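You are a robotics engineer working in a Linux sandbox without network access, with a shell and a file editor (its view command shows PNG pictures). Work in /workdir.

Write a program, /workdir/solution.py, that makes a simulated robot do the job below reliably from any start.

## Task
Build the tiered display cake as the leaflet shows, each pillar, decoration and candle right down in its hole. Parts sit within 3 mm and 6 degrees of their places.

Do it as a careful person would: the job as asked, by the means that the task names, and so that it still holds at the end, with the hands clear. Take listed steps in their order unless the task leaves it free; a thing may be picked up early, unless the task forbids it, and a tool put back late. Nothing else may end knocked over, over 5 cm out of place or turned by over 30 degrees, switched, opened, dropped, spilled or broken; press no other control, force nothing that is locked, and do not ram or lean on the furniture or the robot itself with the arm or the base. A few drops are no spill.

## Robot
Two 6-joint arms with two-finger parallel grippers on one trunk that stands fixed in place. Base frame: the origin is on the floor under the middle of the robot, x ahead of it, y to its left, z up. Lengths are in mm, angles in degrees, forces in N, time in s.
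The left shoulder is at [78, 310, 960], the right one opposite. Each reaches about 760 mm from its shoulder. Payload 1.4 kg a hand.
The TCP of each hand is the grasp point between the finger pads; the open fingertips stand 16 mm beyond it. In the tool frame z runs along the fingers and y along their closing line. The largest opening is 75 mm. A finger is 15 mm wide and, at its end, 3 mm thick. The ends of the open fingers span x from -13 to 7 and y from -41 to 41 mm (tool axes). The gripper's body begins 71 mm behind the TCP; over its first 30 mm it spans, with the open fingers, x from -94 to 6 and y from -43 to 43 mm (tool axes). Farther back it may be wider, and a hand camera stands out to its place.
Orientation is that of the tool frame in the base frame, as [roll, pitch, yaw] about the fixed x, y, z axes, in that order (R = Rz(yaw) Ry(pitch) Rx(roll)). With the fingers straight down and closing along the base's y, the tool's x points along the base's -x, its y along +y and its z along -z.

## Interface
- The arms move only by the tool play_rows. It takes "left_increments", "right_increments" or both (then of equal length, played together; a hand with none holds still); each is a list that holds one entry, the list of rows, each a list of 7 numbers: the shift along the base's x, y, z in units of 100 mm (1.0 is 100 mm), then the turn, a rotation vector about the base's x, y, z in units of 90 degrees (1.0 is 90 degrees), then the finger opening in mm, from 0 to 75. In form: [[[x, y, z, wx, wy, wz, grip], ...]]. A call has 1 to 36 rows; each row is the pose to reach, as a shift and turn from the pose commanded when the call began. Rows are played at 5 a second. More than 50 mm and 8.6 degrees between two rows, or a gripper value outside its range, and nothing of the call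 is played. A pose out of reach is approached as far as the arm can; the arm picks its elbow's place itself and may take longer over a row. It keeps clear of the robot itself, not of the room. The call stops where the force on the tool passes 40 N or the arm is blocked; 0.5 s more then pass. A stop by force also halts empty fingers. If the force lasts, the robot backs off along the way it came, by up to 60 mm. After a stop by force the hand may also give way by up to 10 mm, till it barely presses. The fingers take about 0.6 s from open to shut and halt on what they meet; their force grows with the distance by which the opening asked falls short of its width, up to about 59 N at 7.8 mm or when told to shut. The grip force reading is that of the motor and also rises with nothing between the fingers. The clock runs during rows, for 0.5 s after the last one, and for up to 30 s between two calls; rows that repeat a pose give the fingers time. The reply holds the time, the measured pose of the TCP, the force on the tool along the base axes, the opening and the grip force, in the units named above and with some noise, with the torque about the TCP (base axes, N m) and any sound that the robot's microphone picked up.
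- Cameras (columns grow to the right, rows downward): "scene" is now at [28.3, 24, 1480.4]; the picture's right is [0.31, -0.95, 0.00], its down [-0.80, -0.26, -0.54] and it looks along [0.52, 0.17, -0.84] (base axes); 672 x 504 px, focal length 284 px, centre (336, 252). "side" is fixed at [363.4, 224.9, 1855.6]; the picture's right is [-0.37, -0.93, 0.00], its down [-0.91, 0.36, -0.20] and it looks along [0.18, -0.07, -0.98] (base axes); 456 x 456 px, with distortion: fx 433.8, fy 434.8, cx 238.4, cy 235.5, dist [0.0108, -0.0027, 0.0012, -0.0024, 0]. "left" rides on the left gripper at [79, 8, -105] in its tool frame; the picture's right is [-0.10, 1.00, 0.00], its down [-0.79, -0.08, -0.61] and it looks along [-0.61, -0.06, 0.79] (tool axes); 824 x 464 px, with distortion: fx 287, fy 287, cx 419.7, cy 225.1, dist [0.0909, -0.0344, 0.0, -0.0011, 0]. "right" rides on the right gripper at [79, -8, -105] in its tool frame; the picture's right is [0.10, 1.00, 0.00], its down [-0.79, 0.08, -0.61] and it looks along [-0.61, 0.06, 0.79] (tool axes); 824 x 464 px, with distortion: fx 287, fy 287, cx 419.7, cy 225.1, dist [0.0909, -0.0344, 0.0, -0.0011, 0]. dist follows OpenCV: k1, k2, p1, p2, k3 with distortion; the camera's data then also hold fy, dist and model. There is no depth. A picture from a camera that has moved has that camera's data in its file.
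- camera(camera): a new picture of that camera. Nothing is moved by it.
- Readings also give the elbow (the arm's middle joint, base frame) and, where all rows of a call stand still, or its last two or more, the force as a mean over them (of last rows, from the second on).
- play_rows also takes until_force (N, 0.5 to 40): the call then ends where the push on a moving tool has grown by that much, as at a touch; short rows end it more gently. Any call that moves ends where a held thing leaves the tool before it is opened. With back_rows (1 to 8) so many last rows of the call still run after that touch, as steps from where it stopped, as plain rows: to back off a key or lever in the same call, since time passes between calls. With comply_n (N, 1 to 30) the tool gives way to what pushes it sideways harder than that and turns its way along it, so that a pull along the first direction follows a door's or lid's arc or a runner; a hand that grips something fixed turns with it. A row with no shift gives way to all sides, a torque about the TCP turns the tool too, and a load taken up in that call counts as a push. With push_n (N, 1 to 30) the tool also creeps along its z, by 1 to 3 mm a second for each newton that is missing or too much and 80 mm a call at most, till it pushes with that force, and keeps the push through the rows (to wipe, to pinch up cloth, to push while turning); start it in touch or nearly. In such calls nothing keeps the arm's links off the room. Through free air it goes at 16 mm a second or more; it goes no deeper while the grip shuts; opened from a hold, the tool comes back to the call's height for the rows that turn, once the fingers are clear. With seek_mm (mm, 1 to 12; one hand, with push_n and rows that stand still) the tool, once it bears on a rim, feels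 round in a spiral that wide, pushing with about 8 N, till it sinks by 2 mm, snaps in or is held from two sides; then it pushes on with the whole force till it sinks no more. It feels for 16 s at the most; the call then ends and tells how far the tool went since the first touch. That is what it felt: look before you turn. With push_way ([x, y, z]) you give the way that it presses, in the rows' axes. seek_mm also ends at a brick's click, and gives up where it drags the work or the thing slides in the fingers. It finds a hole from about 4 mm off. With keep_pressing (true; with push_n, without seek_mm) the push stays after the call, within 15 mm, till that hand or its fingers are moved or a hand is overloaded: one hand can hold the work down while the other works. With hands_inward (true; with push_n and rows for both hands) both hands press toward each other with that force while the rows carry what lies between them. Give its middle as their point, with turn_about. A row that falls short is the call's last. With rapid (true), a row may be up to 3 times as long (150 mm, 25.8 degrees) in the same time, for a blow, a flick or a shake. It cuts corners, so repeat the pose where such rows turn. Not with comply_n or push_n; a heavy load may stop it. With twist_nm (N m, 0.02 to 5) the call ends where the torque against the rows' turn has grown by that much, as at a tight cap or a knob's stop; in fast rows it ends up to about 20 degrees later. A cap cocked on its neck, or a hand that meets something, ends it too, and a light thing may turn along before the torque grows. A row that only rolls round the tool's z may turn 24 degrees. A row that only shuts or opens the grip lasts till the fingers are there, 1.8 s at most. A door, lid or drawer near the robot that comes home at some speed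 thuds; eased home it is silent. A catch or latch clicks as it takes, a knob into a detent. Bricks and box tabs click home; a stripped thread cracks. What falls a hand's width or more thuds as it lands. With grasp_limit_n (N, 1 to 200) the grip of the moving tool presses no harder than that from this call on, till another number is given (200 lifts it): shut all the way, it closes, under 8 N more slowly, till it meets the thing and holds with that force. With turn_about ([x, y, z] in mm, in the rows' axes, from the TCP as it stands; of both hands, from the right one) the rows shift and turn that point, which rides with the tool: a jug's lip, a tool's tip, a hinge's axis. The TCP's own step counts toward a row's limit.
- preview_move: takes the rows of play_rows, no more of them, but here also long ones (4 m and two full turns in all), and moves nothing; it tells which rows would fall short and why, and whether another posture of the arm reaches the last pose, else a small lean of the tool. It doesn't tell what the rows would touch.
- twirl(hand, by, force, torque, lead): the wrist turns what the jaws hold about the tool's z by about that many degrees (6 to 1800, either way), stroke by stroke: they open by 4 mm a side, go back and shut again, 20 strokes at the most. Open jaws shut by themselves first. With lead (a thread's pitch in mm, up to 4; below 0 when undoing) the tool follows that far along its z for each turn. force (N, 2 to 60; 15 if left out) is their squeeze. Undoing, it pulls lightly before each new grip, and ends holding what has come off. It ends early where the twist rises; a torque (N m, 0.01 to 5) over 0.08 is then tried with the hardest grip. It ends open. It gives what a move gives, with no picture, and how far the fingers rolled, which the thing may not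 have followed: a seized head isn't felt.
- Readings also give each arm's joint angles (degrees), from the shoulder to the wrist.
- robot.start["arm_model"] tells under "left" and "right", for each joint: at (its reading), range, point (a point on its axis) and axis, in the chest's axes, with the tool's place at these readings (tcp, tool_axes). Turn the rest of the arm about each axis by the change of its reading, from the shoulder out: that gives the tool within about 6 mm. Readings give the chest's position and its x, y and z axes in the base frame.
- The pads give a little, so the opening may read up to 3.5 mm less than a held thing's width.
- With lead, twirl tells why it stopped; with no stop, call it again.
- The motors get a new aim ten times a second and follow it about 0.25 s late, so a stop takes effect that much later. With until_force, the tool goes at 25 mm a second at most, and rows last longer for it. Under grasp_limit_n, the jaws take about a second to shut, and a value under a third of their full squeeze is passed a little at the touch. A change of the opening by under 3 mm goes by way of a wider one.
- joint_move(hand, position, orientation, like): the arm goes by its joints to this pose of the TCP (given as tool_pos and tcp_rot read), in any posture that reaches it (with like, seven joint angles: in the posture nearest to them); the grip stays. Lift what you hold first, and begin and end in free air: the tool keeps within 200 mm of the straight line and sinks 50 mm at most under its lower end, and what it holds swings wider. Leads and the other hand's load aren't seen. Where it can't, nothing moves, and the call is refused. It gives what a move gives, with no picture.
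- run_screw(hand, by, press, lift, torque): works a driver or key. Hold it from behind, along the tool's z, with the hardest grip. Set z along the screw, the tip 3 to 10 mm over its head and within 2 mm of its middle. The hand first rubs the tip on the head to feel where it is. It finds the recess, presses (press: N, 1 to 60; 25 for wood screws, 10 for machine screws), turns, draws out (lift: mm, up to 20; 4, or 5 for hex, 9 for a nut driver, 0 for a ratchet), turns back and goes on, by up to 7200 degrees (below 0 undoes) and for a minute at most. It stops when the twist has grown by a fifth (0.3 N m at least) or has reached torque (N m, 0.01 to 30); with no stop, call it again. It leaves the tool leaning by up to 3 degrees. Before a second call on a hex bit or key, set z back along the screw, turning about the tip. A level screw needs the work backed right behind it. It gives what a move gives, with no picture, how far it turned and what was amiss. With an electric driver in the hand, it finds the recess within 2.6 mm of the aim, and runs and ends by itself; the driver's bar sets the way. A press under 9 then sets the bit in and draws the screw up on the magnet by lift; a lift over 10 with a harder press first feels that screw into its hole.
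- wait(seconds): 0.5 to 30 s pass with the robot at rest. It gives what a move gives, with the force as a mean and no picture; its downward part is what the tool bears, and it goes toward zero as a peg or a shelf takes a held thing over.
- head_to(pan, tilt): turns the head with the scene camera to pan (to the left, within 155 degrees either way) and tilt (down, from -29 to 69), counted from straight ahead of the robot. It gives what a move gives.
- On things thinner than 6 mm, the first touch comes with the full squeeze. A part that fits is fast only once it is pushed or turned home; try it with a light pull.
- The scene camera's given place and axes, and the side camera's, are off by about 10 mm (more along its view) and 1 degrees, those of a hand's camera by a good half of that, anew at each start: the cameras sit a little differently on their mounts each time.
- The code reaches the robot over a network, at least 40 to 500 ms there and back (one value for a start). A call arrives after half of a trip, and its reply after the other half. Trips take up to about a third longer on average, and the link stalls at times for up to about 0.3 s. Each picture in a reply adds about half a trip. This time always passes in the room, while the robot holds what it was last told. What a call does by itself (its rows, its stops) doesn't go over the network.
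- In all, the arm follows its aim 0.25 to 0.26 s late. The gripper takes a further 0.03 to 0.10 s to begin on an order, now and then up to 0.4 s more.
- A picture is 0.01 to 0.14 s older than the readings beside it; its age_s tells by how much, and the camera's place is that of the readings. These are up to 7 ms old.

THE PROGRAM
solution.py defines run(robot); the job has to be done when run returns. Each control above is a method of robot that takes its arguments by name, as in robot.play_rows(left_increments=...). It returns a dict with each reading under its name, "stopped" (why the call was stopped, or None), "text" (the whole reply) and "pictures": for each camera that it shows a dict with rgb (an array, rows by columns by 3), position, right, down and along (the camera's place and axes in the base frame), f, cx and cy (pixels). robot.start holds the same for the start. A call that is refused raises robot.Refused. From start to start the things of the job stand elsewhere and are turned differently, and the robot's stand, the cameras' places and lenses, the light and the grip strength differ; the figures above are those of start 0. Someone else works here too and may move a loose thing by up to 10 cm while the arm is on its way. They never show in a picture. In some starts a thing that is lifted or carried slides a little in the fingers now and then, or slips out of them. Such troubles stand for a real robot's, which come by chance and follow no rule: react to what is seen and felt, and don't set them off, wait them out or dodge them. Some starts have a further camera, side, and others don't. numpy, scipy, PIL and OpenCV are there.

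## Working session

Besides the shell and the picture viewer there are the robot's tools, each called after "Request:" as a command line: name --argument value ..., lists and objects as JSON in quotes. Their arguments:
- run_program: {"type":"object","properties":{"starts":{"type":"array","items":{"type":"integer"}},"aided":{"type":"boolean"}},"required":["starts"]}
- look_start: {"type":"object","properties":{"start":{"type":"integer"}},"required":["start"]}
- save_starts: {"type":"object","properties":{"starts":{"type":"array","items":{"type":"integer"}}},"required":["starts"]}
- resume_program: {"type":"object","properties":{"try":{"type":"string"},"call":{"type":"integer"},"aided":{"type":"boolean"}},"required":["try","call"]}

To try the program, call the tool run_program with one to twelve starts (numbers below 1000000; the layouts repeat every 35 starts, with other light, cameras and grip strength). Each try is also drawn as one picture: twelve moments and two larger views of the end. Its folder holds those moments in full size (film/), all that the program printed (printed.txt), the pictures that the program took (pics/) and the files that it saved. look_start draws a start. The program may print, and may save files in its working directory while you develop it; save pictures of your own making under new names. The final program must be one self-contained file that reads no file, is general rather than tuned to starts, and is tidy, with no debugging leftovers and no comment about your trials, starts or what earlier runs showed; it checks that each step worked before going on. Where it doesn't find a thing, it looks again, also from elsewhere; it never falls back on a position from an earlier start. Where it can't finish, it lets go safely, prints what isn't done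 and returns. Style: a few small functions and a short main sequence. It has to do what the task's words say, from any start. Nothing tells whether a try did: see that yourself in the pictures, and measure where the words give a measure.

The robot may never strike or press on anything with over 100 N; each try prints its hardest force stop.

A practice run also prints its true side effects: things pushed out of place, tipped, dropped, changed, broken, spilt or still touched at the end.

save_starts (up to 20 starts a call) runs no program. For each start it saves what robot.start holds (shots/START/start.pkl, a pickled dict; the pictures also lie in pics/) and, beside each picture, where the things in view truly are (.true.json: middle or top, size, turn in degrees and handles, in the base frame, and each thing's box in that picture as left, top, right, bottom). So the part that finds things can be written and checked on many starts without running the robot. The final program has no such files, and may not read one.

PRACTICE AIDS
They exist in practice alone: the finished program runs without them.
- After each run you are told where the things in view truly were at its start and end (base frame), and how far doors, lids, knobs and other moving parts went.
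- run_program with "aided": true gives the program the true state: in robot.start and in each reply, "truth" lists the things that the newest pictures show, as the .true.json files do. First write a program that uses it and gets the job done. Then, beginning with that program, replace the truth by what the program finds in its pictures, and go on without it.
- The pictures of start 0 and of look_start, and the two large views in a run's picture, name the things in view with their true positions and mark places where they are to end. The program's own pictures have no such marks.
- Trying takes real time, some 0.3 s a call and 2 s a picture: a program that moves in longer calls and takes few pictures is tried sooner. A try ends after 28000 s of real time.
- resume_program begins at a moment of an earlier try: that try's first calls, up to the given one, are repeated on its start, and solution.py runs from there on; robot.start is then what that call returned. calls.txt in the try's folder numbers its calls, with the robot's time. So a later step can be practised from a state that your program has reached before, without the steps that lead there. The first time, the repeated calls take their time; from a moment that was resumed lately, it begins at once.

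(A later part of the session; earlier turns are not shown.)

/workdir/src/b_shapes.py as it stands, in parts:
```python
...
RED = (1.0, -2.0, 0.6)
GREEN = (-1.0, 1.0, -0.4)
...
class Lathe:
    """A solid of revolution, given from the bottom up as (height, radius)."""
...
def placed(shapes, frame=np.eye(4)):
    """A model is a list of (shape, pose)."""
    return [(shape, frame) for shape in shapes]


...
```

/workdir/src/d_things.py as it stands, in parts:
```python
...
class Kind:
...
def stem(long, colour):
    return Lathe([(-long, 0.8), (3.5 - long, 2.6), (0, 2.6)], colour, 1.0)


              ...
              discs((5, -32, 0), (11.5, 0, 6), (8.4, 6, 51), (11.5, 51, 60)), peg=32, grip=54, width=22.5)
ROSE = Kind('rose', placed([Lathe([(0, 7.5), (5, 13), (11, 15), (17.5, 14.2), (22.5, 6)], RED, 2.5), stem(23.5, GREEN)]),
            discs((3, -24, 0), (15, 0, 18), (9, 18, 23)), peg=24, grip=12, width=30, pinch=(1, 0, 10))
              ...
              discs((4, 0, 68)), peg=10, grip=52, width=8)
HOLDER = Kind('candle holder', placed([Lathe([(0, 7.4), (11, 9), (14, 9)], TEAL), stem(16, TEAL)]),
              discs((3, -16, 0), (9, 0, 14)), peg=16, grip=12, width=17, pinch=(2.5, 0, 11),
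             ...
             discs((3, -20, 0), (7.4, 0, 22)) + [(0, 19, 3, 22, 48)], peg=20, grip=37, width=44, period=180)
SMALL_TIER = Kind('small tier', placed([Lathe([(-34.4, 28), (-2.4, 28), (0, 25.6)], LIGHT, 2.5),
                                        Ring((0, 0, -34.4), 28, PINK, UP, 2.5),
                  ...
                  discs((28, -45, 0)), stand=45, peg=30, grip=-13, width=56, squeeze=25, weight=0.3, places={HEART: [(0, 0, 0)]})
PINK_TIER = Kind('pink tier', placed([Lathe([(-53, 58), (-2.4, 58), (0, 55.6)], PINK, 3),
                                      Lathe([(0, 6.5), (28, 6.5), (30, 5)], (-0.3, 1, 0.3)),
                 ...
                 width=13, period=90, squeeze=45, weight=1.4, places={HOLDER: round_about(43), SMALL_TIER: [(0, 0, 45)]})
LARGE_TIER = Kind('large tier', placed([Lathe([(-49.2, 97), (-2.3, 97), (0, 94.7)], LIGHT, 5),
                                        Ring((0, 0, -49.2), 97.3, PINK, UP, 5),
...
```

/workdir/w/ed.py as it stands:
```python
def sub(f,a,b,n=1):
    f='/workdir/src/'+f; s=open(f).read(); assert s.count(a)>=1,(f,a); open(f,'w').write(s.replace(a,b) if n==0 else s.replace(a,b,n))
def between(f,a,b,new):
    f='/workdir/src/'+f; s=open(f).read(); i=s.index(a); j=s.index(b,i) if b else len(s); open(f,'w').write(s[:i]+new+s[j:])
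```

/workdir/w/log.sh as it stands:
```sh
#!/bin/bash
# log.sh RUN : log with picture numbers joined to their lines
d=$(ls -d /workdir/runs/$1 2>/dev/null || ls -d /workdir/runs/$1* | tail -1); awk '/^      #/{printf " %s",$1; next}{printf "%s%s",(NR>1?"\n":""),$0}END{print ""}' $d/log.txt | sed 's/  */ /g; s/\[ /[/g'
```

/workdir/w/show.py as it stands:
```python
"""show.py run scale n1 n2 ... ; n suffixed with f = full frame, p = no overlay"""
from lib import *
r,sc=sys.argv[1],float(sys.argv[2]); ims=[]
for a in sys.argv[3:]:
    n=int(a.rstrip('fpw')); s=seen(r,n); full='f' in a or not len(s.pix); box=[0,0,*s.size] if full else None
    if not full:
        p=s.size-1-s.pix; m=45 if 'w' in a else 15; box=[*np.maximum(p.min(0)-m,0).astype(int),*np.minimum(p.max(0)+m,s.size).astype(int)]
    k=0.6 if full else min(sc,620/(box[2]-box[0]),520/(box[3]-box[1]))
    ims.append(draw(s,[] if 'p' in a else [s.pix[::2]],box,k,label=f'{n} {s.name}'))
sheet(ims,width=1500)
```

View /workdir/w/a.png

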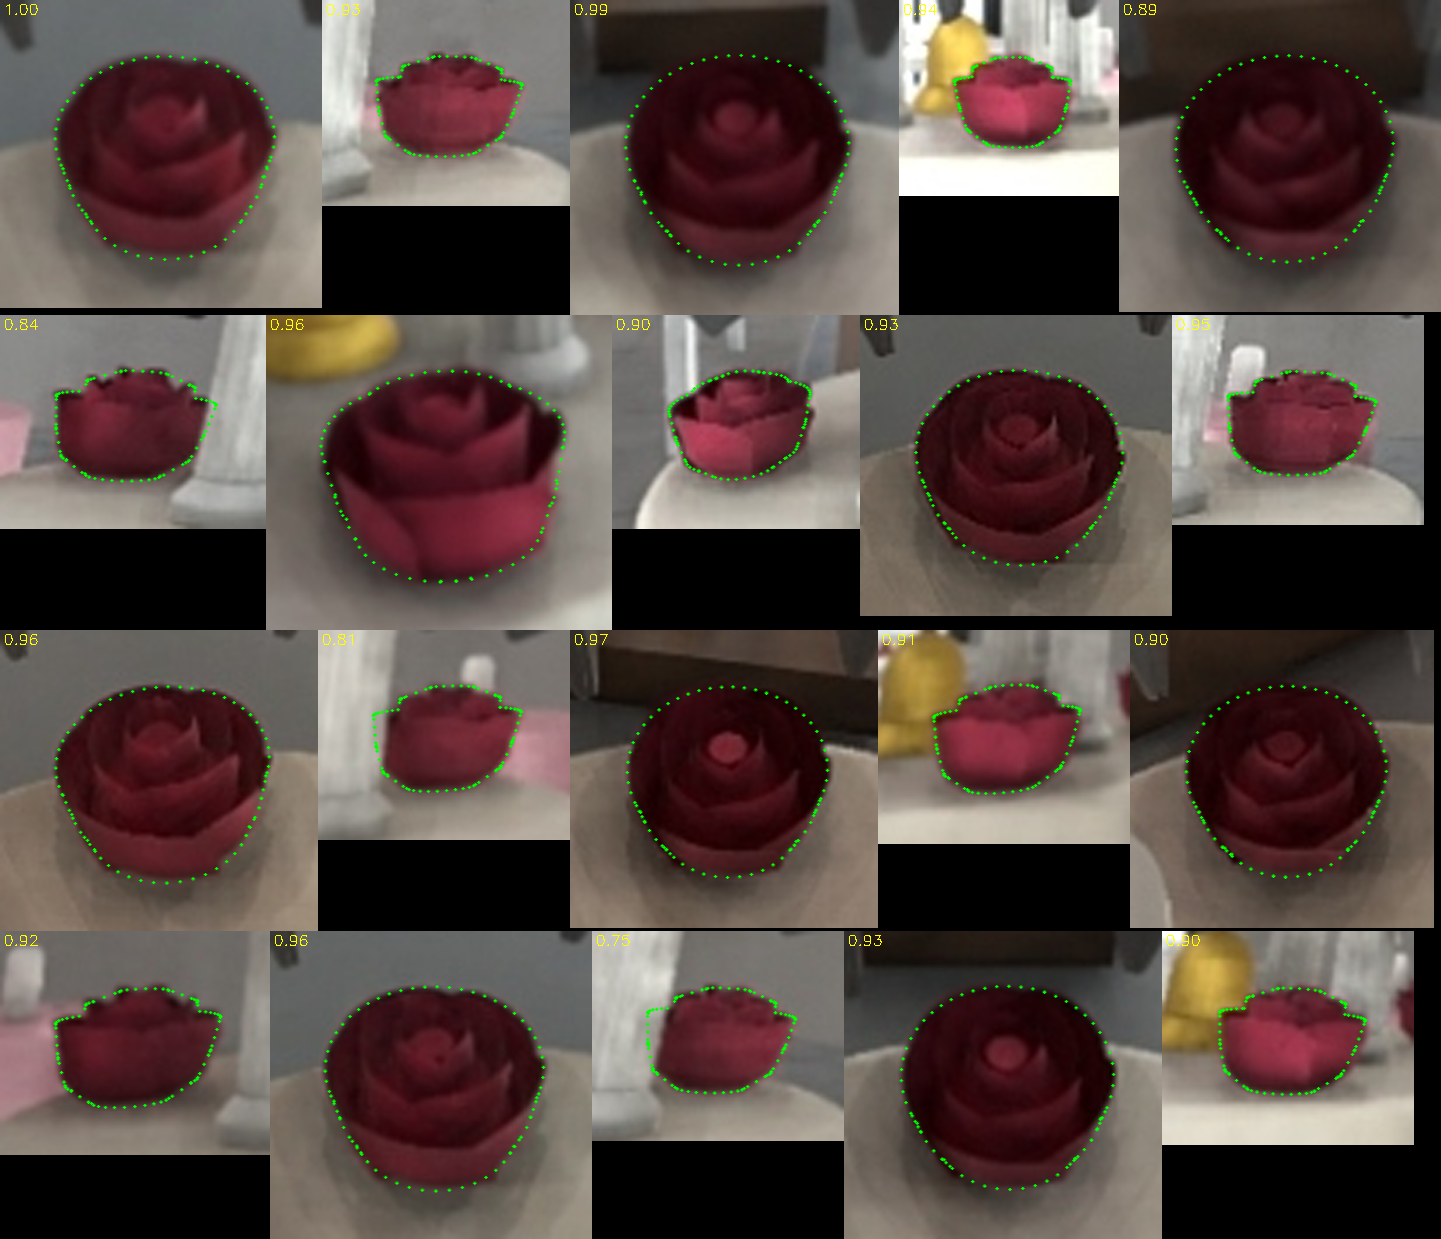

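```bash
cd /workdir/w; python3 - <<'E'
from ed import *
sub('d_things.py',"ROSE = Kind('rose', placed([Lathe([(0, 7.5), (5, 13), (11, 15), (17.5, 14.2), (22.5, 6)], RED, 2.5), stem(23.5, GREEN)]),",
"ROSE = Kind('rose', placed([Lathe([(0, 7.6), (4, 13.1), (10, 15.2), (17.3, 16.5), (17.5, 11.5), (21, 11.3), (23.5, 5)],\n                                  RED, 2.2), stem(23.5, GREEN)]),")
E
cd ..; w/log.sh 024_start1 | awk '/PLAN pink/{f=1} f' | grep -v "moved\|travel\|side view\|lifted\|grasp miss" | head -150 | cut -c1-190 | sed 's/large tier/LT/g; s/pink tier/PT/g; s/small tier/ST/g; s/candle holder/H/g; s/adjust/A/'
```

```text
PLAN PT left [40.0 -15.0 -15.0 30.0 30.0] [612.3 406.4 813.4]
 sight left PT [23.2 6.4 -6.7 0.8 -0.1 0.8] share 0.92 269
 sight left PT [1.4 -3.3 0.5 0.0 0.2 -0.3] share 0.78 293
 settle [-0.5 -1.0 -3.1 -0.1 0.2 -0.0]
 settle [1.2 0.2 2.1 -0.1 -0.2 0.1]
 settle [0.8 0.0 0.5 0.1 -0.2 -0.0]
 gripped PT 12.10 [0.2 0.0 0.3 0.1 -0.0 -0.0] 47.10
 in hand [0.0 0.1 0.6 0.0 0.0 -0.1] [(0.89, 245), (0.89, 245)]
 in hand [0.1 -0.1 -0.0 0.1 0.3 -0.2] [(0.87, 243), (0.87, 243)]
 sight left LT [0.0 0.0 0.0 0.0 0.0 -10.0] share 0.00 0 #125
 sight right LT [6.5 21.5 21.1 2.1 -4.8 0.8] share 0.61 1073
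 held by helper [-0.7 3.0 -7.0 -1.6 0.0 0.1] 0.64 214
 A l/LT 0.00(0) l/PT 0.84(243) r/LT 0.61(1074) r/PT 0.63(218) #126 #127
 tip [-4.1 2.6 27.9] tilt [-1.4 1.2 -0.0]
 settle [-1.3 1.5 -1.4 0.2 0.5 0.2]
 settle [-1.2 0.9 -1.3 0.3 0.4 -0.1]
 settle [-0.5 -0.1 -2.0 0.1 0.3 -0.2]
 A l/LT 0.00(0) l/PT 0.84(242) r/LT 0.60(1075) r/PT 0.73(195) #128 #129
 tip [0.6 -0.5 15.4] tilt [0.1 0.0 -0.3]
 A l/LT 0.00(1) l/PT 0.86(243) r/LT 0.62(795) r/PT 0.68(201) #130 #131
 tip [-1.1 0.0 2.2] tilt [0.7 1.9 -0.4]
 settle [-0.5 -0.3 0.1 -0.2 -0.1 -0.1]
 A l/LT 0.00(1) l/PT 0.86(242) r/LT 0.60(765) r/PT 0.65(203) #132 #133
 tip [-0.4 -0.9 -0.5] tilt [-0.2 -0.1 -0.1]
 A l/LT 0.00(0) l/PT 0.88(239) r/LT 0.60(763) r/PT 0.60(221) #134 #135
SEATED PT 0.74 460 [-0.4 0.5 -1.7 -1.5 0.0 0.7]
CHECK PT call 345 sim 847.40 real 845 cpu 94
PLAN ST right [50.0 52.5 52.5 20.2 25.0] [647.6 -31.1 785.0]
 sight right ST [10.2 -3.4 2.0 -0.0 -0.2 -0.0] share 0.06 202 #136
TROUBLE the ST is not where it was
CHECK trouble call 349 sim 859.30 real 853 cpu 96
 sight right ST [21.4 -7.7 -10.0 -0.7 1.4 -0.6] share 0.91 210
PLAN ST right [50.0 37.5 52.5 19.3 25.0] [675.0 -35.6 785.0]
 sight right ST [-1.3 -4.2 0.5 0.8 -0.3 0.0] share 0.96 196
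 sight right ST [-0.7 -0.3 -0.7 0.3 0.1 -0.0] share 0.73 171
 settle [-1.1 -0.5 -2.4 -0.1 0.3 -0.0]
 settle [-0.3 -0.4 -1.2 -0.1 0.1 0.2]
 gripped ST 55.30 [0.1 0.1 0.6 0.0 0.0 0.0] 21.70
 in hand [-0.0 0.2 0.8 -0.1 -0.1 0.0] [(0.8, 163), (0.79, 163)]
 in hand [0.1 0.3 -0.2 -0.2 0.0 0.0] [(0.89, 163), (0.9, 163)]
 sight right LT [-7.9 5.0 -4.3 0.8 0.8 -1.0] share 0.95 220
 sight left LT [10.0 4.0 -1.2 -0.2 -0.0 1.9] share 0.82 240
 A r/LT 0.00(0) r/PT 0.95(220) r/ST 0.89(163) l/LT 0.00(0) l/PT 0.82(240) l/ST 0.73(154) #137 #138
 tip [7.0 -3.8 54.1] tilt [-1.2 -0.6 1.2]
 settle [0.2 -0.3 -1.0 -0.1 0.2 0.0]
 A r/LT 0.00(0) r/PT 0.24(230) r/ST 0.90(163) l/LT 0.00(0) l/PT 0.83(226) l/ST 0.12(156) #139 #140
 tip [-1.5 -0.9 32.6] tilt [-0.7 0.7 0.1]
 settle [1.5 -0.3 -3.2 -0.4 0.1 -0.2]
 settle [-0.8 0.3 -0.7 -0.1 0.0 -0.1]
 A r/LT 0.00(0) r/PT 0.29(227) r/ST 0.90(163) l/LT 0.00(0) l/PT 0.80(227) l/ST 0.14(153) #141 #142
 tip [-0.3 0.3 32.4] tilt [-0.2 -0.0 -0.1]
 A r/LT 0.00(0) r/PT 0.93(223) r/ST 0.88(163) l/LT 0.00(0) l/PT 0.88(207) l/ST 0.70(175) #143 #144
 tip [0.2 0.5 23.5] tilt [-0.3 0.3 -0.1]
 settle [0.3 0.1 1.4 0.0 -0.2 -0.1]
 A r/LT 0.00(0) r/PT 0.95(168) r/ST 0.90(163) l/LT 0.00(0) l/PT 0.96(129) l/ST 0.73(175) #145 #146
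 tip [0.3 -0.2 0.4] tilt [-0.2 0.1 -0.0]
 A r/LT 0.90(128) r/ST 0.93(201) l/LT 0.96(130) l/ST 0.68(201) #147 #148
SEATED ST 0.80 402 [0.5 -0.2 0.3 -0.2 0.2 0.0]
CHECK ST call 384 sim 937.20 real 939 cpu 102
PLAN H left [20.0 -45.0 0.0 9.4 4.2] [446.9 -97.5 766.0]
 sight left low rack [10.2 -13.9 5.2 -1.7 0.2 -0.4] share 0.89 646
 A l/low rack 0.89(586) l/H 0.92(60) #149
 sight left low rack [1.8 1.1 0.7 -0.5 0.3 -0.0] share 0.81 477
 A l/low rack 0.79(417) l/H 0.88(60) #150
 settle [3.2 -1.8 9.7 -0.8 -0.8 0.1]
 settle [-0.4 0.3 -1.7 -0.1 -0.4 -0.1]
 gripped H 16.10 [0.3 0.1 -1.1 0.1 0.2 -0.0] 16.30
 in hand [-1.7 1.2 1.5 4.3 4.4 -0.0] [(0.56, 66), (0.71, 68)]
 in hand [-0.0 0.0 -0.5 0.0 0.0 -0.0] [(0.95, 19), (1.0, 17)]
 sight left LT [0.5 1.0 -5.5 0.2 0.3 1.3] share 0.88 237
 sight right LT [9.2 23.0 22.6 1.7 -3.2 0.4] share 0.76 571
 A l/LT 0.00(0) l/PT 0.86(237) l/H 0.71(31) r/LT 0.57(94) r/PT 0.80(476) r/H 0.90(79) #151 #152
 tip [-1.2 -0.1 39.6] tilt [-0.2 -1.3 -1.5]
 settle [-0.6 0.9 -5.4 0.0 0.7 0.1]
 settle [-1.0 0.7 1.1 -0.0 0.1 -0.1]
 settle [0.2 -0.4 -0.0 -0.1 -0.0 0.0]
 A l/LT 0.00(0) l/PT 0.80(277) l/H 0.58(12) r/LT 0.54(119) r/PT 0.81(462) r/H 0.89(57) #153 #154
 tip [1.8 0.6 21.3] tilt [-0.2 -0.7 -0.0]
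 settle [0.2 0.2 -0.1 0.0 -0.2 0.1]
 A l/LT 0.00(0) l/PT 0.83(276) l/H 0.58(12) r/LT 0.55(124) r/PT 0.78(462) r/H 0.91(58) #155 #156
 tip [1.0 0.1 21.0] tilt [-0.0 -0.4 0.2]
 A l/LT 0.00(0) l/PT 0.78(290) l/H 0.00(0) r/LT 0.59(126) r/PT 0.78(437) r/H 0.65(31) #157 #158
 tip [0.1 0.4 8.2] tilt [0.5 1.3 0.4]
 settle [-0.3 -0.6 -2.2 0.1 -0.0 -0.1]
 A l/LT 0.00(0) l/PT 0.77(290) l/H 0.00(0) r/LT 0.60(129) r/PT 0.80(454) r/H 0.81(31) #159 #160
 tip [-0.2 -0.0 7.7] tilt [0.4 0.7 -0.1]
 A l/LT 0.84(231) l/H 0.00(0) r/LT 0.76(564) r/H 1.00(27) #161 #162
SEATED H 1.00 27 [0.2 -0.2 -0.4 0.1 0.1 0.0]
CHECK H call 419 sim 1029.90 real 1035 cpu 112
PLAN H right [50.0 22.5 90.0 9.8 8.5] [458.3 -157.9 766.0]
 sight right low rack [7.0 -0.5 -3.8 -1.2 -0.5 1.0] share 0.92 716
 A r/low rack 0.91(655) r/H 1.00(60) #163
 sight right low rack [-0.1 -0.5 -0.4 -0.1 -0.2 -0.1] share 0.87 660
 A r/low rack 0.88(600) r/H 0.80(60) #164
 settle [-0.8 -0.3 4.0 0.2 -0.5 0.0]
 settle [-0.7 0.8 -0.2 0.1 0.2 0.1]
 gripped H 17.20 [0.9 0.2 0.9 0.1 -0.3 0.0] 16.50
 in hand [1.5 1.1 -0.2 -0.9 3.2 -0.0] [(0.86, 81), (0.99, 93)]
 in hand [-0.2 0.7 0.0 0.3 0.2 0.0] [(0.99, 95), (0.99, 82)]
 sight right LT [13.2 -2.5 -1.0 -1.1 -3.8 -0.2] share 0.75 378
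 sight left LT [6.1 -0.4 1.4 -1.7 0.2 0.6] share 0.62 381
 A r/LT 0.00(0) r/PT 0.75(378) r/H 0.97(95) l/LT 0.00(0) l/PT 0.63(382) l/H 0.47(94) #165 #166
 tip [-2.6 -0.7 43.3] tilt [1.4 3.7 -0.0]
 settle [0.6 -0.6 -2.3 -0.1 0.4 -0.2]
 settle [0.1 -0.2 0.6 -0.1 0.1 0.0]
 A r/LT 0.24(21) r/PT 0.75(410) r/H 0.97(95) l/LT 0.00(0) l/PT 0.62(367) l/H 0.48(79) #167 #168
 tip [-0.5 0.1 21.1] tilt [-0.1 -0.1 0.4]
 A r/LT 0.52(65) r/PT 0.78(403) r/H 0.99(83) l/LT 0.00(0) l/PT 0.63(360) l/H 0.46(68) #169 #170
 tip [0.7 0.7 12.8] tilt [-0.1 0.2 0.5]
 settle [0.4 -0.6 2.2 0.1 -0.3 -0.0]
 A r/LT 0.43(217) r/PT 0.75(387) r/H 0.94(54) l/LT 0.00(0) l/PT 0.63(345) l/H 0.21(38) #171 #172
 tip [0.3 -0.6 0.9] tilt [0.3 -0.5 0.0]
 A r/LT 0.71(386) r/H 0.93(44) l/LT 0.63(339) l/H 0.53(43) #173 #174
SEATED H 0.74 87 [0.2 -0.1 -0.9 0.2 -0.2 0.0]
CHECK H call 450 sim 1105.10 real 1110 cpu 121
PLAN H left [45.0 -52.5 -82.5 9.7 6.6] [464.2 -207.9 766.0]
 sight left low rack [-10.0 -1.8 5.5 -0.3 -0.4 -0.3] share 0.91 483
 A l/low rack 0.90(421) l/H 0.98(60) #175
 sight left low rack [0.1 0.1 -0.5 -0.2 -0.0 -0.2] share 0.88 467
 A l/low rack 0.86(407) l/H 0.93(60) #176
 settle [0.1 0.6 1.3 -0.0 -0.1 0.1]
 gripped H 16.80 [-0.2 0.0 0.1 0.0 0.0 -0.1] 14.90
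 in hand [0.5 -0.7 0.9 -0.4 -0.3 -0.0] [(0.79, 77), (0.79, 75)]
 in hand [0.0 -0.3 0.1 -0.6 -0.0 0.0] [(0.96, 76), (0.96, 76)]
 sight left LT [-1.0 7.9 -15.1 1.9 -1.3 -0.2] share 0.73 368
 sight right LT [-8.9 2.2 12.1 -0.3 0.3 7.4] share 0.30 327 #177
 A l/LT 0.00(0) l/PT 0.72(368) l/H 0.96(76) r/LT 0.00(0) r/PT 0.04(303) r/H 0.00(82) #178 #179
POOR
 in hand [-0.0 -0.1 -0.0 -0.2 0.0 0.0] [(0.96, 76), (0.95, 77)]
 sight left LT [0.0 -0.0 0.0 -0.0 -0.0 -0.0] share 0.72 368
 sight right LT [0.7 4.0 12.3 -0.8 -0.2 10.8] share 0.21 332 #180
 A l/LT 0.00(0) l/PT 0.72(368) l/H 0.96(76) r/LT 0.00(0) r/PT 0.05(310) r/H 0.00(82) #181 #182
POOR
 tip [3.0 -3.8 54.5] tilt [-3.1 1.7 0.1]
 settle [0.4 0.2 0.6 -0.1 0.2 0.0]
 A l/LT 0.25(44) l/PT 0.68(423) l/H 0.82(76) r/LT 0.00(0) r/PT 0.05(308) r/H 0.05(61) #183 #184
POOR
 in hand [-0.0 -0.0 -0.0 0.2 -0.0 -0.0] [(0.82, 76), (0.83, 75)]
 sight left LT [0.0 -0.2 -0.1 0.0 -0.0 0.0] share 0.64 467
 sight right LT [-3.3 1.9 12.4 -1.1 0.1 8.3] share 0.23 325 #185
 A l/LT 0.27(44) l/PT 0.67(423) l/H 0.82(76) r/LT 0.00(0) r/PT 0.05(309) r/H 0.05(61) #186 #187
POOR
 tip [0.3 1.4 21.7] tilt [0.2 0.2 -0.0]
 settle [0.3 -0.6 1.7 -0.1 0.2 -0.0]
 settle [-0.5 0.9 -0.5 0.1 0.2 0.1]
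 settle [0.6 -0.5 1.3 -0.1 -0.2 -0.1]
 A l/LT 0.22(36) l/PT 0.67(425) l/H 0.86(76) r/LT 0.00(0) r/PT 0.03(309) r/H 0.00(59) #188 #189
POOR
 in hand [0.0 0.0 0.0 0.3 -0.0 0.0] [(0.86, 76), (0.85, 75)]
 sight left LT [0.0 0.2 -0.1 0.1 -0.0 0.1] share 0.62 462
```

```bash
cd /workdir; w/log.sh 024_start1 | awk '/PLAN pink/{f=1} f' | grep -v "moved\|travel\|side view\|lifted\|grasp miss" | tail -n +151 | grep -v "settle\|in hand" | cut -c1-170 | sed 's/large tier/LT/g; s/pink tier/PT/g; s/small tier/ST/g; s/candle holder/H/g; s/adjust/A/; s/[lr]\/LT 0.00(0) //g' | awk '/SEATED|PLAN|TROUBLE|tip|gripped|POOR/ || /^ A/' | tail -n +10 | head -120
```

```text
POOR
 A l/LT 0.33(97) l/PT 0.68(403) l/H 0.76(49) r/PT 0.04(336) r/H 0.00(33) #201 #202
POOR
 tip [0.1 -0.5 9.1] tilt [-1.1 1.6 -0.3]
 A l/LT 0.40(213) l/PT 0.67(338) l/H 0.66(35) r/PT 0.05(321) r/H 0.00(17) #203 #204
POOR
 A l/LT 0.41(211) l/PT 0.67(335) l/H 0.66(35) r/PT 0.04(321) r/H 0.00(16) #207 #208
POOR
 tip [-0.0 -0.4 0.2] tilt [-0.8 0.1 0.4]
 A l/LT 0.62(414) l/H 0.97(61) r/LT 0.04(324) r/H 0.00(38) #209 #210
SEATED H 0.60 99 [0.0 -0.1 -0.1 0.4 -0.3 0.0]
PLAN H left [60.0 -52.5 0.0 10.1 9.1] [452.4 -258.9 766.0]
TROUBLE the low rack is not where it was
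PLAN H left [55.0 -52.5 0.0 9.9 8.8] [458.8 -250.0 766.0]
 A l/low rack 0.85(286) l/H 0.85(60) #212
 A l/low rack 0.91(266) l/H 0.36(76) #213
 gripped H 16.60 [0.4 -0.7 1.1 -0.2 -0.2 -0.0] 15.90
 A l/PT 0.70(401) l/H 0.82(85) r/LT 0.55(168) r/PT 0.88(513) r/H 0.95(77) #214 #215
 tip [-6.5 -0.8 50.0] tilt [1.0 0.3 -1.3]
 A l/LT 0.17(6) l/PT 0.61(420) l/H 0.89(87) r/LT 0.53(161) r/PT 0.87(510) r/H 0.96(74) #216 #217
 tip [-0.7 1.5 19.8] tilt [0.5 0.1 -0.0]
 A l/LT 0.33(3) l/PT 0.61(417) l/H 0.91(87) r/LT 0.52(157) r/PT 0.89(510) r/H 0.91(75) #218 #219
 tip [0.3 -0.0 20.4] tilt [0.3 -0.3 -0.2]
 A l/LT 0.26(87) l/PT 0.63(406) l/H 0.87(53) r/LT 0.54(157) r/PT 0.87(499) r/H 0.80(41) #220 #221
 tip [-0.2 0.1 4.4] tilt [1.3 1.3 0.1]
 A l/LT 0.38(130) l/PT 0.66(412) l/H 0.83(48) r/LT 0.54(155) r/PT 0.86(479) r/H 0.95(37) #222 #223
 tip [0.2 -0.7 0.0] tilt [-0.1 -0.5 -0.1]
 A l/LT 0.62(359) l/H 0.97(60) r/LT 0.78(638) r/H 0.97(61) #224 #225
SEATED H 0.97 121 [-0.3 -0.3 -0.1 0.1 0.9 0.0]
PLAN candle left [40.0 -37.5 -52.5 15.2 14.1] [509.8 -107.1 746.0]
 A l/low rack 0.85(356) l/candle 0.95(75) #226
 A l/low rack 0.73(426) l/candle 0.65(74) #227
 gripped candle 7.10 [-0.6 0.8 -1.7 0.1 0.3 -0.1] 26.90
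 A l/LT 0.91(108) l/H 0.00(0) l/candle 0.97(61) r/LT 0.81(385) r/H 0.73(62) r/candle 0.89(62) #228 #229
 tip [1.4 0.1 41.4] tilt [1.0 0.7 0.9]
 A l/LT 0.65(217) l/H 0.00(0) l/candle 0.93(29) r/LT 0.81(381) r/H 0.65(62) r/candle 1.00(61) #230 #231
 tip [0.7 1.3 14.8] tilt [-0.0 0.2 0.2]
 A l/LT 0.66(223) l/H 0.00(0) l/candle 0.93(30) r/LT 0.83(381) r/H 0.65(62) r/candle 1.00(62) #232 #233
 tip [0.0 0.8 14.4] tilt [-0.1 0.0 0.0]
 A l/LT 0.68(278) l/H 0.00(0) l/candle 0.78(9) r/LT 0.82(381) r/H 0.69(55) r/candle 1.00(40) #234 #235
 tip [0.2 0.9 0.9] tilt [0.3 1.7 0.1]
 A l/LT 0.67(281) l/H 0.00(0) l/candle 0.80(10) r/LT 0.82(382) r/H 0.49(55) r/candle 1.00(40) #236 #237
 tip [1.3 0.4 1.1] tilt [-0.1 -0.3 -0.0]
 A l/LT 0.91(107) l/candle 1.00(62) r/LT 0.77(437) r/candle 0.99(86) #238 #239
SEATED candle 0.99 148 [1.0 0.2 -1.1 -0.1 0.6 0.0]
PLAN candle left [45.0 -45.0 -150.0 24.4 14.4] [513.0 -152.0 746.0]
 A l/low rack 0.89(222) l/candle 1.00(74) #240
 A l/low rack 0.83(260) l/candle 0.81(75) #241
 gripped candle 7.00 [1.0 0.4 0.4 0.1 -0.2 0.2] 21.00
 A l/LT 0.90(130) l/H 0.00(0) l/candle 0.87(71) r/LT 0.80(449) r/H 0.75(60) r/candle 0.95(73) #242 #243
 tip [-3.1 -3.0 44.6] tilt [-1.3 0.7 -1.2]
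 A l/LT 0.72(272) l/H 0.00(0) l/candle 0.82(38) r/LT 0.74(420) r/H 0.68(60) r/candle 0.73(64) #244 #245
 tip [1.0 0.8 15.7] tilt [-0.2 0.1 -0.1]
 A l/LT 0.73(272) l/H 0.00(0) l/candle 0.81(37) r/LT 0.75(422) r/H 0.75(61) r/candle 0.70(64) #246 #247
 tip [0.3 0.6 14.7] tilt [-0.2 0.2 -0.1]
 A l/LT 0.66(368) l/H 0.00(0) l/candle 0.53(15) r/LT 0.75(397) r/H 0.55(55) r/candle 0.77(44) #248 #249
 tip [-0.5 0.9 0.2] tilt [0.1 2.1 -0.4]
 A l/LT 0.68(365) l/H 0.00(0) l/candle 0.93(14) r/LT 0.79(396) r/H 0.71(56) r/candle 0.79(42) #250 #251
 tip [-0.4 -0.1 -0.3] tilt [0.1 0.1 -0.4]
 A l/LT 0.89(157) l/candle 1.00(59) r/LT 0.77(498) r/candle 0.78(87) #252 #253
SEATED candle 0.87 146 [-0.5 -0.0 -1.3 0.5 -1.4 -0.0]
PLAN candle right [60.0 7.5 105.0 25.1 13.3] [508.4 -253.7 746.0]
 A r/low rack 0.86(209) r/candle 0.92(74) #254
 A r/low rack 0.91(220) r/candle 0.93(73) #255
 gripped candle 6.50 [0.0 -0.1 0.0 0.0 0.0 0.0] 49.00
 A r/LT 0.87(237) r/H 0.00(0) r/candle 0.91(55) l/LT 0.73(477) l/H 0.58(62) l/candle 0.96(67) #256 #257
 tip [-6.3 0.4 30.6] tilt [-0.3 1.9 0.2]
 A r/LT 0.46(399) r/H 0.00(0) r/candle 0.83(29) l/LT 0.73(480) l/H 0.58(62) l/candle 0.94(66) #258 #259
 tip [-0.1 1.2 14.7] tilt [1.2 -0.1 0.1]
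 A r/LT 0.51(466) r/H 0.00(0) r/candle 0.50(6) l/LT 0.69(453) l/H 0.47(55) l/candle 0.91(46) #260 #261
 tip [0.7 2.1 2.7] tilt [1.1 -0.0 -0.1]
 A r/LT 0.68(472) r/H 0.00(0) r/candle 0.00(5) l/LT 0.69(448) l/H 0.64(56) l/candle 0.84(44) #262 #263
 tip [-0.4 0.4 0.4] tilt [-0.3 -0.5 0.3]
 A r/LT 0.81(205) r/candle 0.98(53) l/LT 0.74(537) l/candle 0.97(87) #264 #265
SEATED candle 0.97 140 [-0.2 -0.2 -1.2 0.7 -1.1 -0.0]
PLAN candle left [55.0 -37.5 -52.5 15.3 13.1] [516.1 -205.6 746.0]
 A l/low rack 1.00(55) l/candle 0.86(74) #266
 A l/low rack 1.00(87) l/candle 0.90(72) #267
 gripped candle 6.90 [-0.5 -1.0 1.8 -0.0 0.0 0.0] 15.90
 A l/LT 0.68(566) l/H 1.00(44) l/candle 0.88(69) r/LT 0.70(737) r/H 1.00(60) r/candle 0.84(74) #268 #269
 tip [-2.5 -5.9 47.2] tilt [0.8 3.5 0.3]
 A l/LT 0.67(523) l/H 1.00(57) l/candle 0.88(67) r/LT 0.72(732) r/H 1.00(57) r/candle 0.78(77) #270 #271
 tip [-0.7 0.7 14.6] tilt [0.5 0.7 0.2]
 A l/LT 0.64(532) l/H 1.00(54) l/candle 0.87(46) r/LT 0.71(729) r/H 1.00(54) r/candle 0.59(54) #272 #273
 tip [-0.8 0.6 -1.0] tilt [1.7 3.1 0.3]
 A l/LT 0.64(520) l/H 0.98(54) l/candle 0.89(47) r/LT 0.72(728) r/H 0.98(55) r/candle 0.60(57) #274 #275
 tip [-0.0 -0.9 0.6] tilt [-0.1 -0.1 -0.6]
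 A l/LT 0.68(571) l/candle 0.94(87) r/LT 0.71(782) r/candle 0.97(86) #276 #277
SEATED candle 0.95 173 [-0.2 -0.5 -0.4 0.7 0.7 -0.0]
PLAN heart left [40.0 0.0 0.0 29.3 14.8] [488.8 -47.9 766.0]
 A l/low rack 0.82(95) l/heart 0.76(107) #278
 A l/low rack 0.90(114) l/heart 0.75(108) #279
 gripped heart 44.00 [0.2 -0.2 0.4 0.0 0.0 0.0] 15.00
 A l/LT 0.87(288) l/ST 0.86(88) l/heart 0.68(151) r/LT 0.90(500) r/ST 0.93(162) r/heart 0.79(174) #280 #281
 tip [3.0 -1.8 50.2] tilt [-0.6 -0.8 0.0]
 A l/LT 0.87(432) l/ST 0.42(146) l/heart 0.62(150) r/LT 0.90(501) r/ST 0.88(165) r/heart 0.72(144) #282 #283
 tip [0.9 0.9 24.5] tilt [0.5 -0.2 -0.1]
 A l/LT 0.85(431) l/ST 0.44(143) l/heart 0.59(150) r/LT 0.89(504) r/ST 0.85(165) r/heart 0.72(144) #284 #285
 tip [0.5 0.1 26.0] tilt [0.1 -0.3 0.2]
 A l/LT 0.81(463) l/ST 0.51(167) l/heart 0.76(120) r/LT 0.90(503) r/ST 0.84(157) r/heart 0.83(114) #286 #287
 tip [0.8 -0.4 10.0] tilt [1.0 2.1 0.3]
 A l/LT 0.79(487) l/ST 0.57(164) l/heart 0.69(103) r/LT 0.89(500) r/ST 0.81(141) r/heart 0.86(94) #288 #289
 tip [1.0 0.5 0.6] tilt [-0.1 -0.4 0.1]
 A l/LT 0.67(503) l/heart 0.79(108) r/LT 0.90(639) r/heart 0.85(108) #290 #291
SEATED heart 0.82 216 [0.3 0.3 0.4 -0.1 0.2 0.3]
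```

```bash
cd /workdir/w; python3 show.py 024_start1 3 136f 139w 140w 177f 178w 161w 162w
```

```text
(no output)
```

View /workdir/w/a.png

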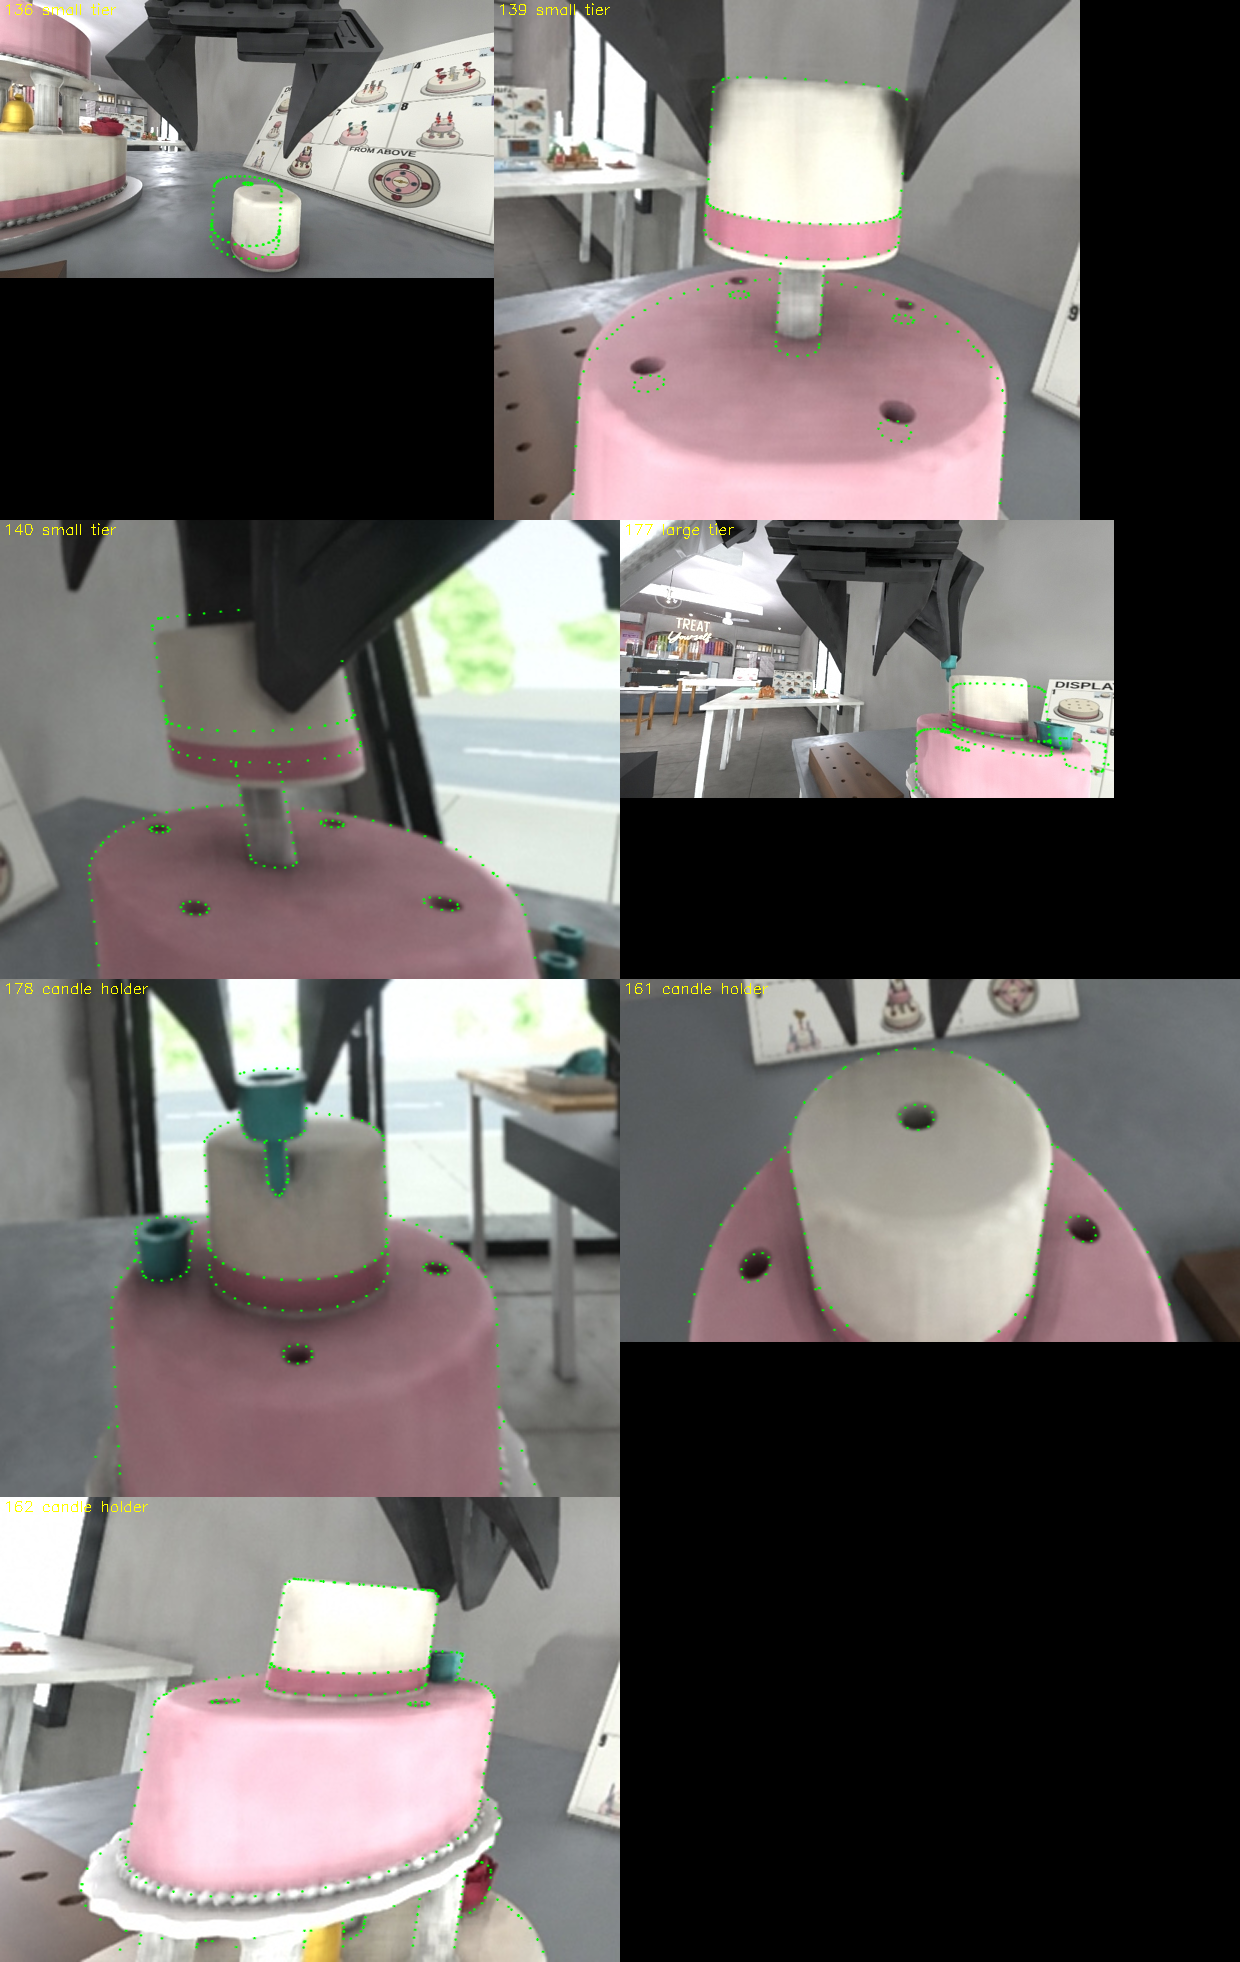

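```bash
cd /workdir; w/log.sh 024_start7 | grep -v moved | sed -n 8,45p | cut -c1-170; sed -n 14,30p runs/024_start7/calls.txt | cut -c1-200; ls runs/024_start7 | grep -v "seen\|state"
```

```text
 travel left [384.6 214.2 1030.0] rise 0 0 spare 12.0 [30.0 30.0] 18
 sight left large tier [-5.3 6.1 -7.4 1.5 0.9 -0.6] share 0.94 545
CHECK prepared call 10 sim 37.80 real 52 cpu 16
PLAN bell left [40.0 7.5 -15.0 10.2 14.3] [468.1 367.8 782.0]
 travel left [463.3 365.7 865.7] rise 0 0 spare 12.0 [30.0 30.0] 13
 sight left high rack [-5.3 -0.7 1.0 1.1 0.1 -1.1] share 0.80 1171
 adjust l/high rack 0.78(1038) l/bell 0.97(132) #1
 sight left high rack [1.2 -1.6 -0.1 0.1 -0.1 -0.2] share 0.70 785
 adjust l/high rack 0.66(645) l/bell 0.86(143) #2
 settle [-0.8 -0.1 -1.4 -0.1 0.3 0.1]
 grasp miss [-0.8 -0.1 -1.4 -0.1 0.3 0.1]
 gripped bell 31.50 [-0.8 0.0 -0.4 -0.0 0.1 -0.1] 15.10
TROUBLE the fingers missed the bell
CHECK trouble call 19 sim 60.70 real 72 cpu 19
PLAN bell left [40.0 7.5 -15.0 10.2 14.3] [461.9 364.0 782.1]
SOUND 21 heard: thud
 travel left [457.2 362.0 865.9] rise 0 0 spare 12.0 [30.0 30.0] 5
 sight left high rack [0.3 -0.2 0.2 -0.2 0.2 0.1] share 0.82 1157
 adjust l/high rack 0.81(1028) l/bell 0.93(134) #3
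 sight left high rack [-0.7 1.1 -0.4 0.0 -0.2 0.2] share 0.68 812
 adjust l/high rack 0.64(675) l/bell 0.85(143) #4
 settle [-1.3 -0.5 -0.6 0.1 0.3 -0.0]
 settle [-0.1 0.6 -0.3 -0.0 0.0 0.0]
 grasp miss [-0.1 0.6 -0.3 -0.0 0.0 0.0]
 gripped bell 22.20 [3.6 0.4 2.5 0.3 -0.8 0.1] 15.10
 lifted 22.20 [1.1 0.6 1.6 -0.1 -0.2 -0.0] [-0.3 -0.6 -2.9]
 in hand [-0.1 -0.1 0.1 0.6 -1.6 0.0] [(0.86, 177), (0.84, 175)]
 travel left [565.3 166.7 895.9] rise 30 0 spare 2.3 [17.0 25.0] 13
 side view 164 0.50
 travel right [418.1 84.7 890.0] rise 0 0 spare 12.0 [30.0 30.0] 30
 in hand [0.7 -0.3 -0.2 -0.2 -0.2 0.0] [(0.75, 177), (0.74, 176)]
 sight left large tier [0.4 1.3 1.0 -0.7 1.0 0.1] share 0.89 286
 sight right large tier [-6.0 5.4 2.5 -3.2 -0.7 2.6] share 0.80 390
 adjust l/large tier 0.88(286) l/bell 0.73(177) r/large tier 0.80(390) r/bell 0.83(166) #5 #6
 tip [-2.4 -2.1 46.7] tilt [0.8 0.7 -0.2]
 settle [-0.7 0.4 -1.7 0.1 0.2 -0.1]
 settle [-0.4 0.8 -1.5 0.1 0.2 0.1]
 settle [0.6 -0.2 0.8 0.0 -0.2 -0.0]
14 47.9 s play_rows
15 48.1 s camera
16 55.2 s play_rows
17 57.3 s play_rows
18 58.6 s play_rows
19 60.7 s play_rows
20 63.0 s play_rows
21 66.3 s play_rows
22 68.2 s play_rows
23 68.4 s camera
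24 71.2 s play_rows
25 71.3 s camera
26 78.5 s play_rows
27 85.2 s play_rows
28 87.8 s play_rows
29 90.1 s play_rows
30 90.3 s camera
calls.txt
film.png
log.txt
printed.txt
solution.py
```

```bash
cd /workdir; w/log.sh 024_start7 | awk '/PLAN rose/{n++} n==1' | grep -v "moved\|sight\|in hand" | head -48 | cut -c1-170; echo; w/log.sh 024_start7 | awk '/PLAN rose/{n++} n==4' | grep -v "moved" | head -24 | cut -c1-170
```

```text
PLAN rose left [15.0 37.5 0.0 8.8 12.8] [407.5 552.9 782.0]
 travel right [230.0 -530.0 1050.0] rise 0 0 spare 8.8 [30.0 30.0] 35
 travel left [406.5 551.6 851.9] rise 0 60 spare 4.6 [18.5 30.0] 24
 adjust l/high rack 0.57(223) l/rose 0.45(55) #66
 adjust l/high rack 0.59(217) l/rose 0.38(55) #68
 settle [-0.5 -0.4 -0.4 0.1 0.1 -0.0]
 grasp miss [-0.5 -0.4 -0.4 0.1 0.1 -0.0]
 gripped rose 30.00 [0.1 -1.0 -0.2 -0.3 -0.0 0.1] 15.00
 lifted 30.00 [0.1 -0.1 1.2 -0.0 0.1 -0.1] [-0.6 -0.9 -2.2]
 travel left [535.5 167.9 888.9] rise 120 0 spare 1.0 [19.1 11.2] 26
 side view 178 0.78
 travel right [506.8 -0.1 890.0] rise 0 0 spare 12.0 [30.0 30.0] 28
 adjust l/large tier 0.79(507) l/rose 0.62(115) r/large tier 0.16(762) r/rose 0.17(24) #70 #71
POOR
 adjust l/large tier 0.79(507) l/rose 0.62(116) r/large tier 0.17(763) r/rose 0.17(24) #73 #74
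POOR
 tip [-24.5 1.8 53.3] tilt [1.3 7.5 -0.2]
 settle [1.1 -0.3 0.4 0.1 -0.2 -0.1]
 settle [-0.1 0.2 0.5 -0.0 0.0 -0.1]
 adjust l/large tier 0.85(470) l/rose 0.54(97) r/large tier 0.22(766) r/rose 0.05(96) #75 #76
POOR
 adjust l/large tier 0.86(472) l/rose 0.49(95) r/large tier 0.31(764) r/rose 0.07(94) #78 #79
POOR
 tip [2.3 -2.7 29.1] tilt [-0.4 -1.6 -0.5]
 settle [-0.1 0.3 1.8 -0.0 0.0 -0.2]
 adjust l/large tier 0.85(457) l/rose 0.51(93) r/large tier 0.32(765) r/rose 0.10(96) #80 #81
POOR
 adjust l/large tier 0.85(455) l/rose 0.52(93) r/large tier 0.51(766) r/rose 0.09(97) #83 #84
POOR
 tip [2.5 -0.2 30.7] tilt [0.1 -1.0 0.0]
 adjust l/large tier 0.84(454) l/rose 0.52(93) r/large tier 0.49(769) r/rose 0.07(97) #85 #86
POOR
 adjust l/large tier 0.83(454) l/rose 0.52(93) r/large tier 0.49(768) r/rose 0.08(97) #88 #89
POOR
 tip [2.9 -0.5 29.3] tilt [0.1 -0.8 0.2]
 settle [0.5 -0.1 1.3 -0.0 -0.3 -0.0]
 adjust l/large tier 0.84(454) l/rose 0.54(93) r/large tier 0.50(764) r/rose 0.11(98) #90 #91
POOR
 adjust l/large tier 0.84(455) l/rose 0.52(92) r/large tier 0.49(764) r/rose 0.08(98) #93 #94
POOR
 tip [2.5 -0.4 29.1] tilt [-0.0 -0.2 -0.1]
 adjust l/large tier 0.85(455) l/rose 0.52(93) r/large tier 0.50(768) r/rose 0.08(100) #95 #96
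POOR
 adjust l/large tier 0.84(456) l/rose 0.53(93) r/large tier 0.51(768) r/rose 0.06(100) #98 #99
POOR
 tip [2.6 -0.4 29.0] tilt [0.1 -0.2 -0.2]
 settle [-4.8 1.5 -2.6 0.4 1.1 -0.0]
 settle [3.4 -0.9 3.0 -0.4 -1.0 0.0]

PLAN rose left [40.0 0.0 -22.5 7.9 11.9] [442.8 404.2 782.0]
 travel right [230.0 -530.0 1050.0] rise 30 0 spare 0.6 [30.0 30.0] 32
 travel left [437.3 402.9 850.3] rise 0 0 spare 3.7 [21.7 30.0] 20
 sight left high rack [0.8 3.1 -1.5 -0.0 2.4 -0.3] share 0.82 182
 adjust l/high rack 0.94(115) l/rose 0.53(66) #232
 sight left high rack [-1.2 0.4 -1.0 0.2 -0.5 0.6] share 0.85 216
 adjust l/high rack 0.95(155) l/rose 0.59(61) #233
STOPPED 441 stopped in row 3 (left hand): the force on the tool passed its limit at 40 N (the readings are from after the stop); the commanded pose is now the measured on
 settle [-2.8 1.0 -2.7 -0.2 1.4 -0.2]
 settle [1.3 0.1 0.9 0.1 -1.0 0.5]
 settle [1.5 -0.1 1.5 0.2 -0.7 0.2]
 grasp miss [1.5 -0.1 1.5 0.2 -0.7 0.2]
 gripped rose 30.40 [0.1 -0.1 0.1 -0.1 -0.1 -0.0] 15.50
 lifted 30.40 [1.4 0.1 1.9 0.1 -0.5 0.0] [-0.6 -0.1 -2.9]
 in hand [-3.9 -1.3 1.1 0.5 -3.5 0.0] [(0.68, 112), (0.83, 114)]
 travel left [393.7 166.9 891.7] rise 0 60 spare 1.3 [18.0 19.8] 16
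 side view 236 0.69
 travel right [297.5 27.3 890.0] rise 0 0 spare 12.0 [30.0 30.0] 27
SHORT 448 ["right hand out of reach, approached as far as the arm can: row 26 (row 26: the arm would meet the robot's body; short by 26.0 mm and 3.0 degrees)"]
TROUBLE the right hand found no free way
CHECK trouble call 448 sim 1156.10 real 1238 cpu 121
 travel right [230.0 -530.0 1050.0] rise 0 0 spare 12.0 [30.0 30.0] 26
 travel left [393.7 166.9 891.7] rise 0 0 spare 3.0 [30.0 19.8] 6
 side view 236 0.69
```

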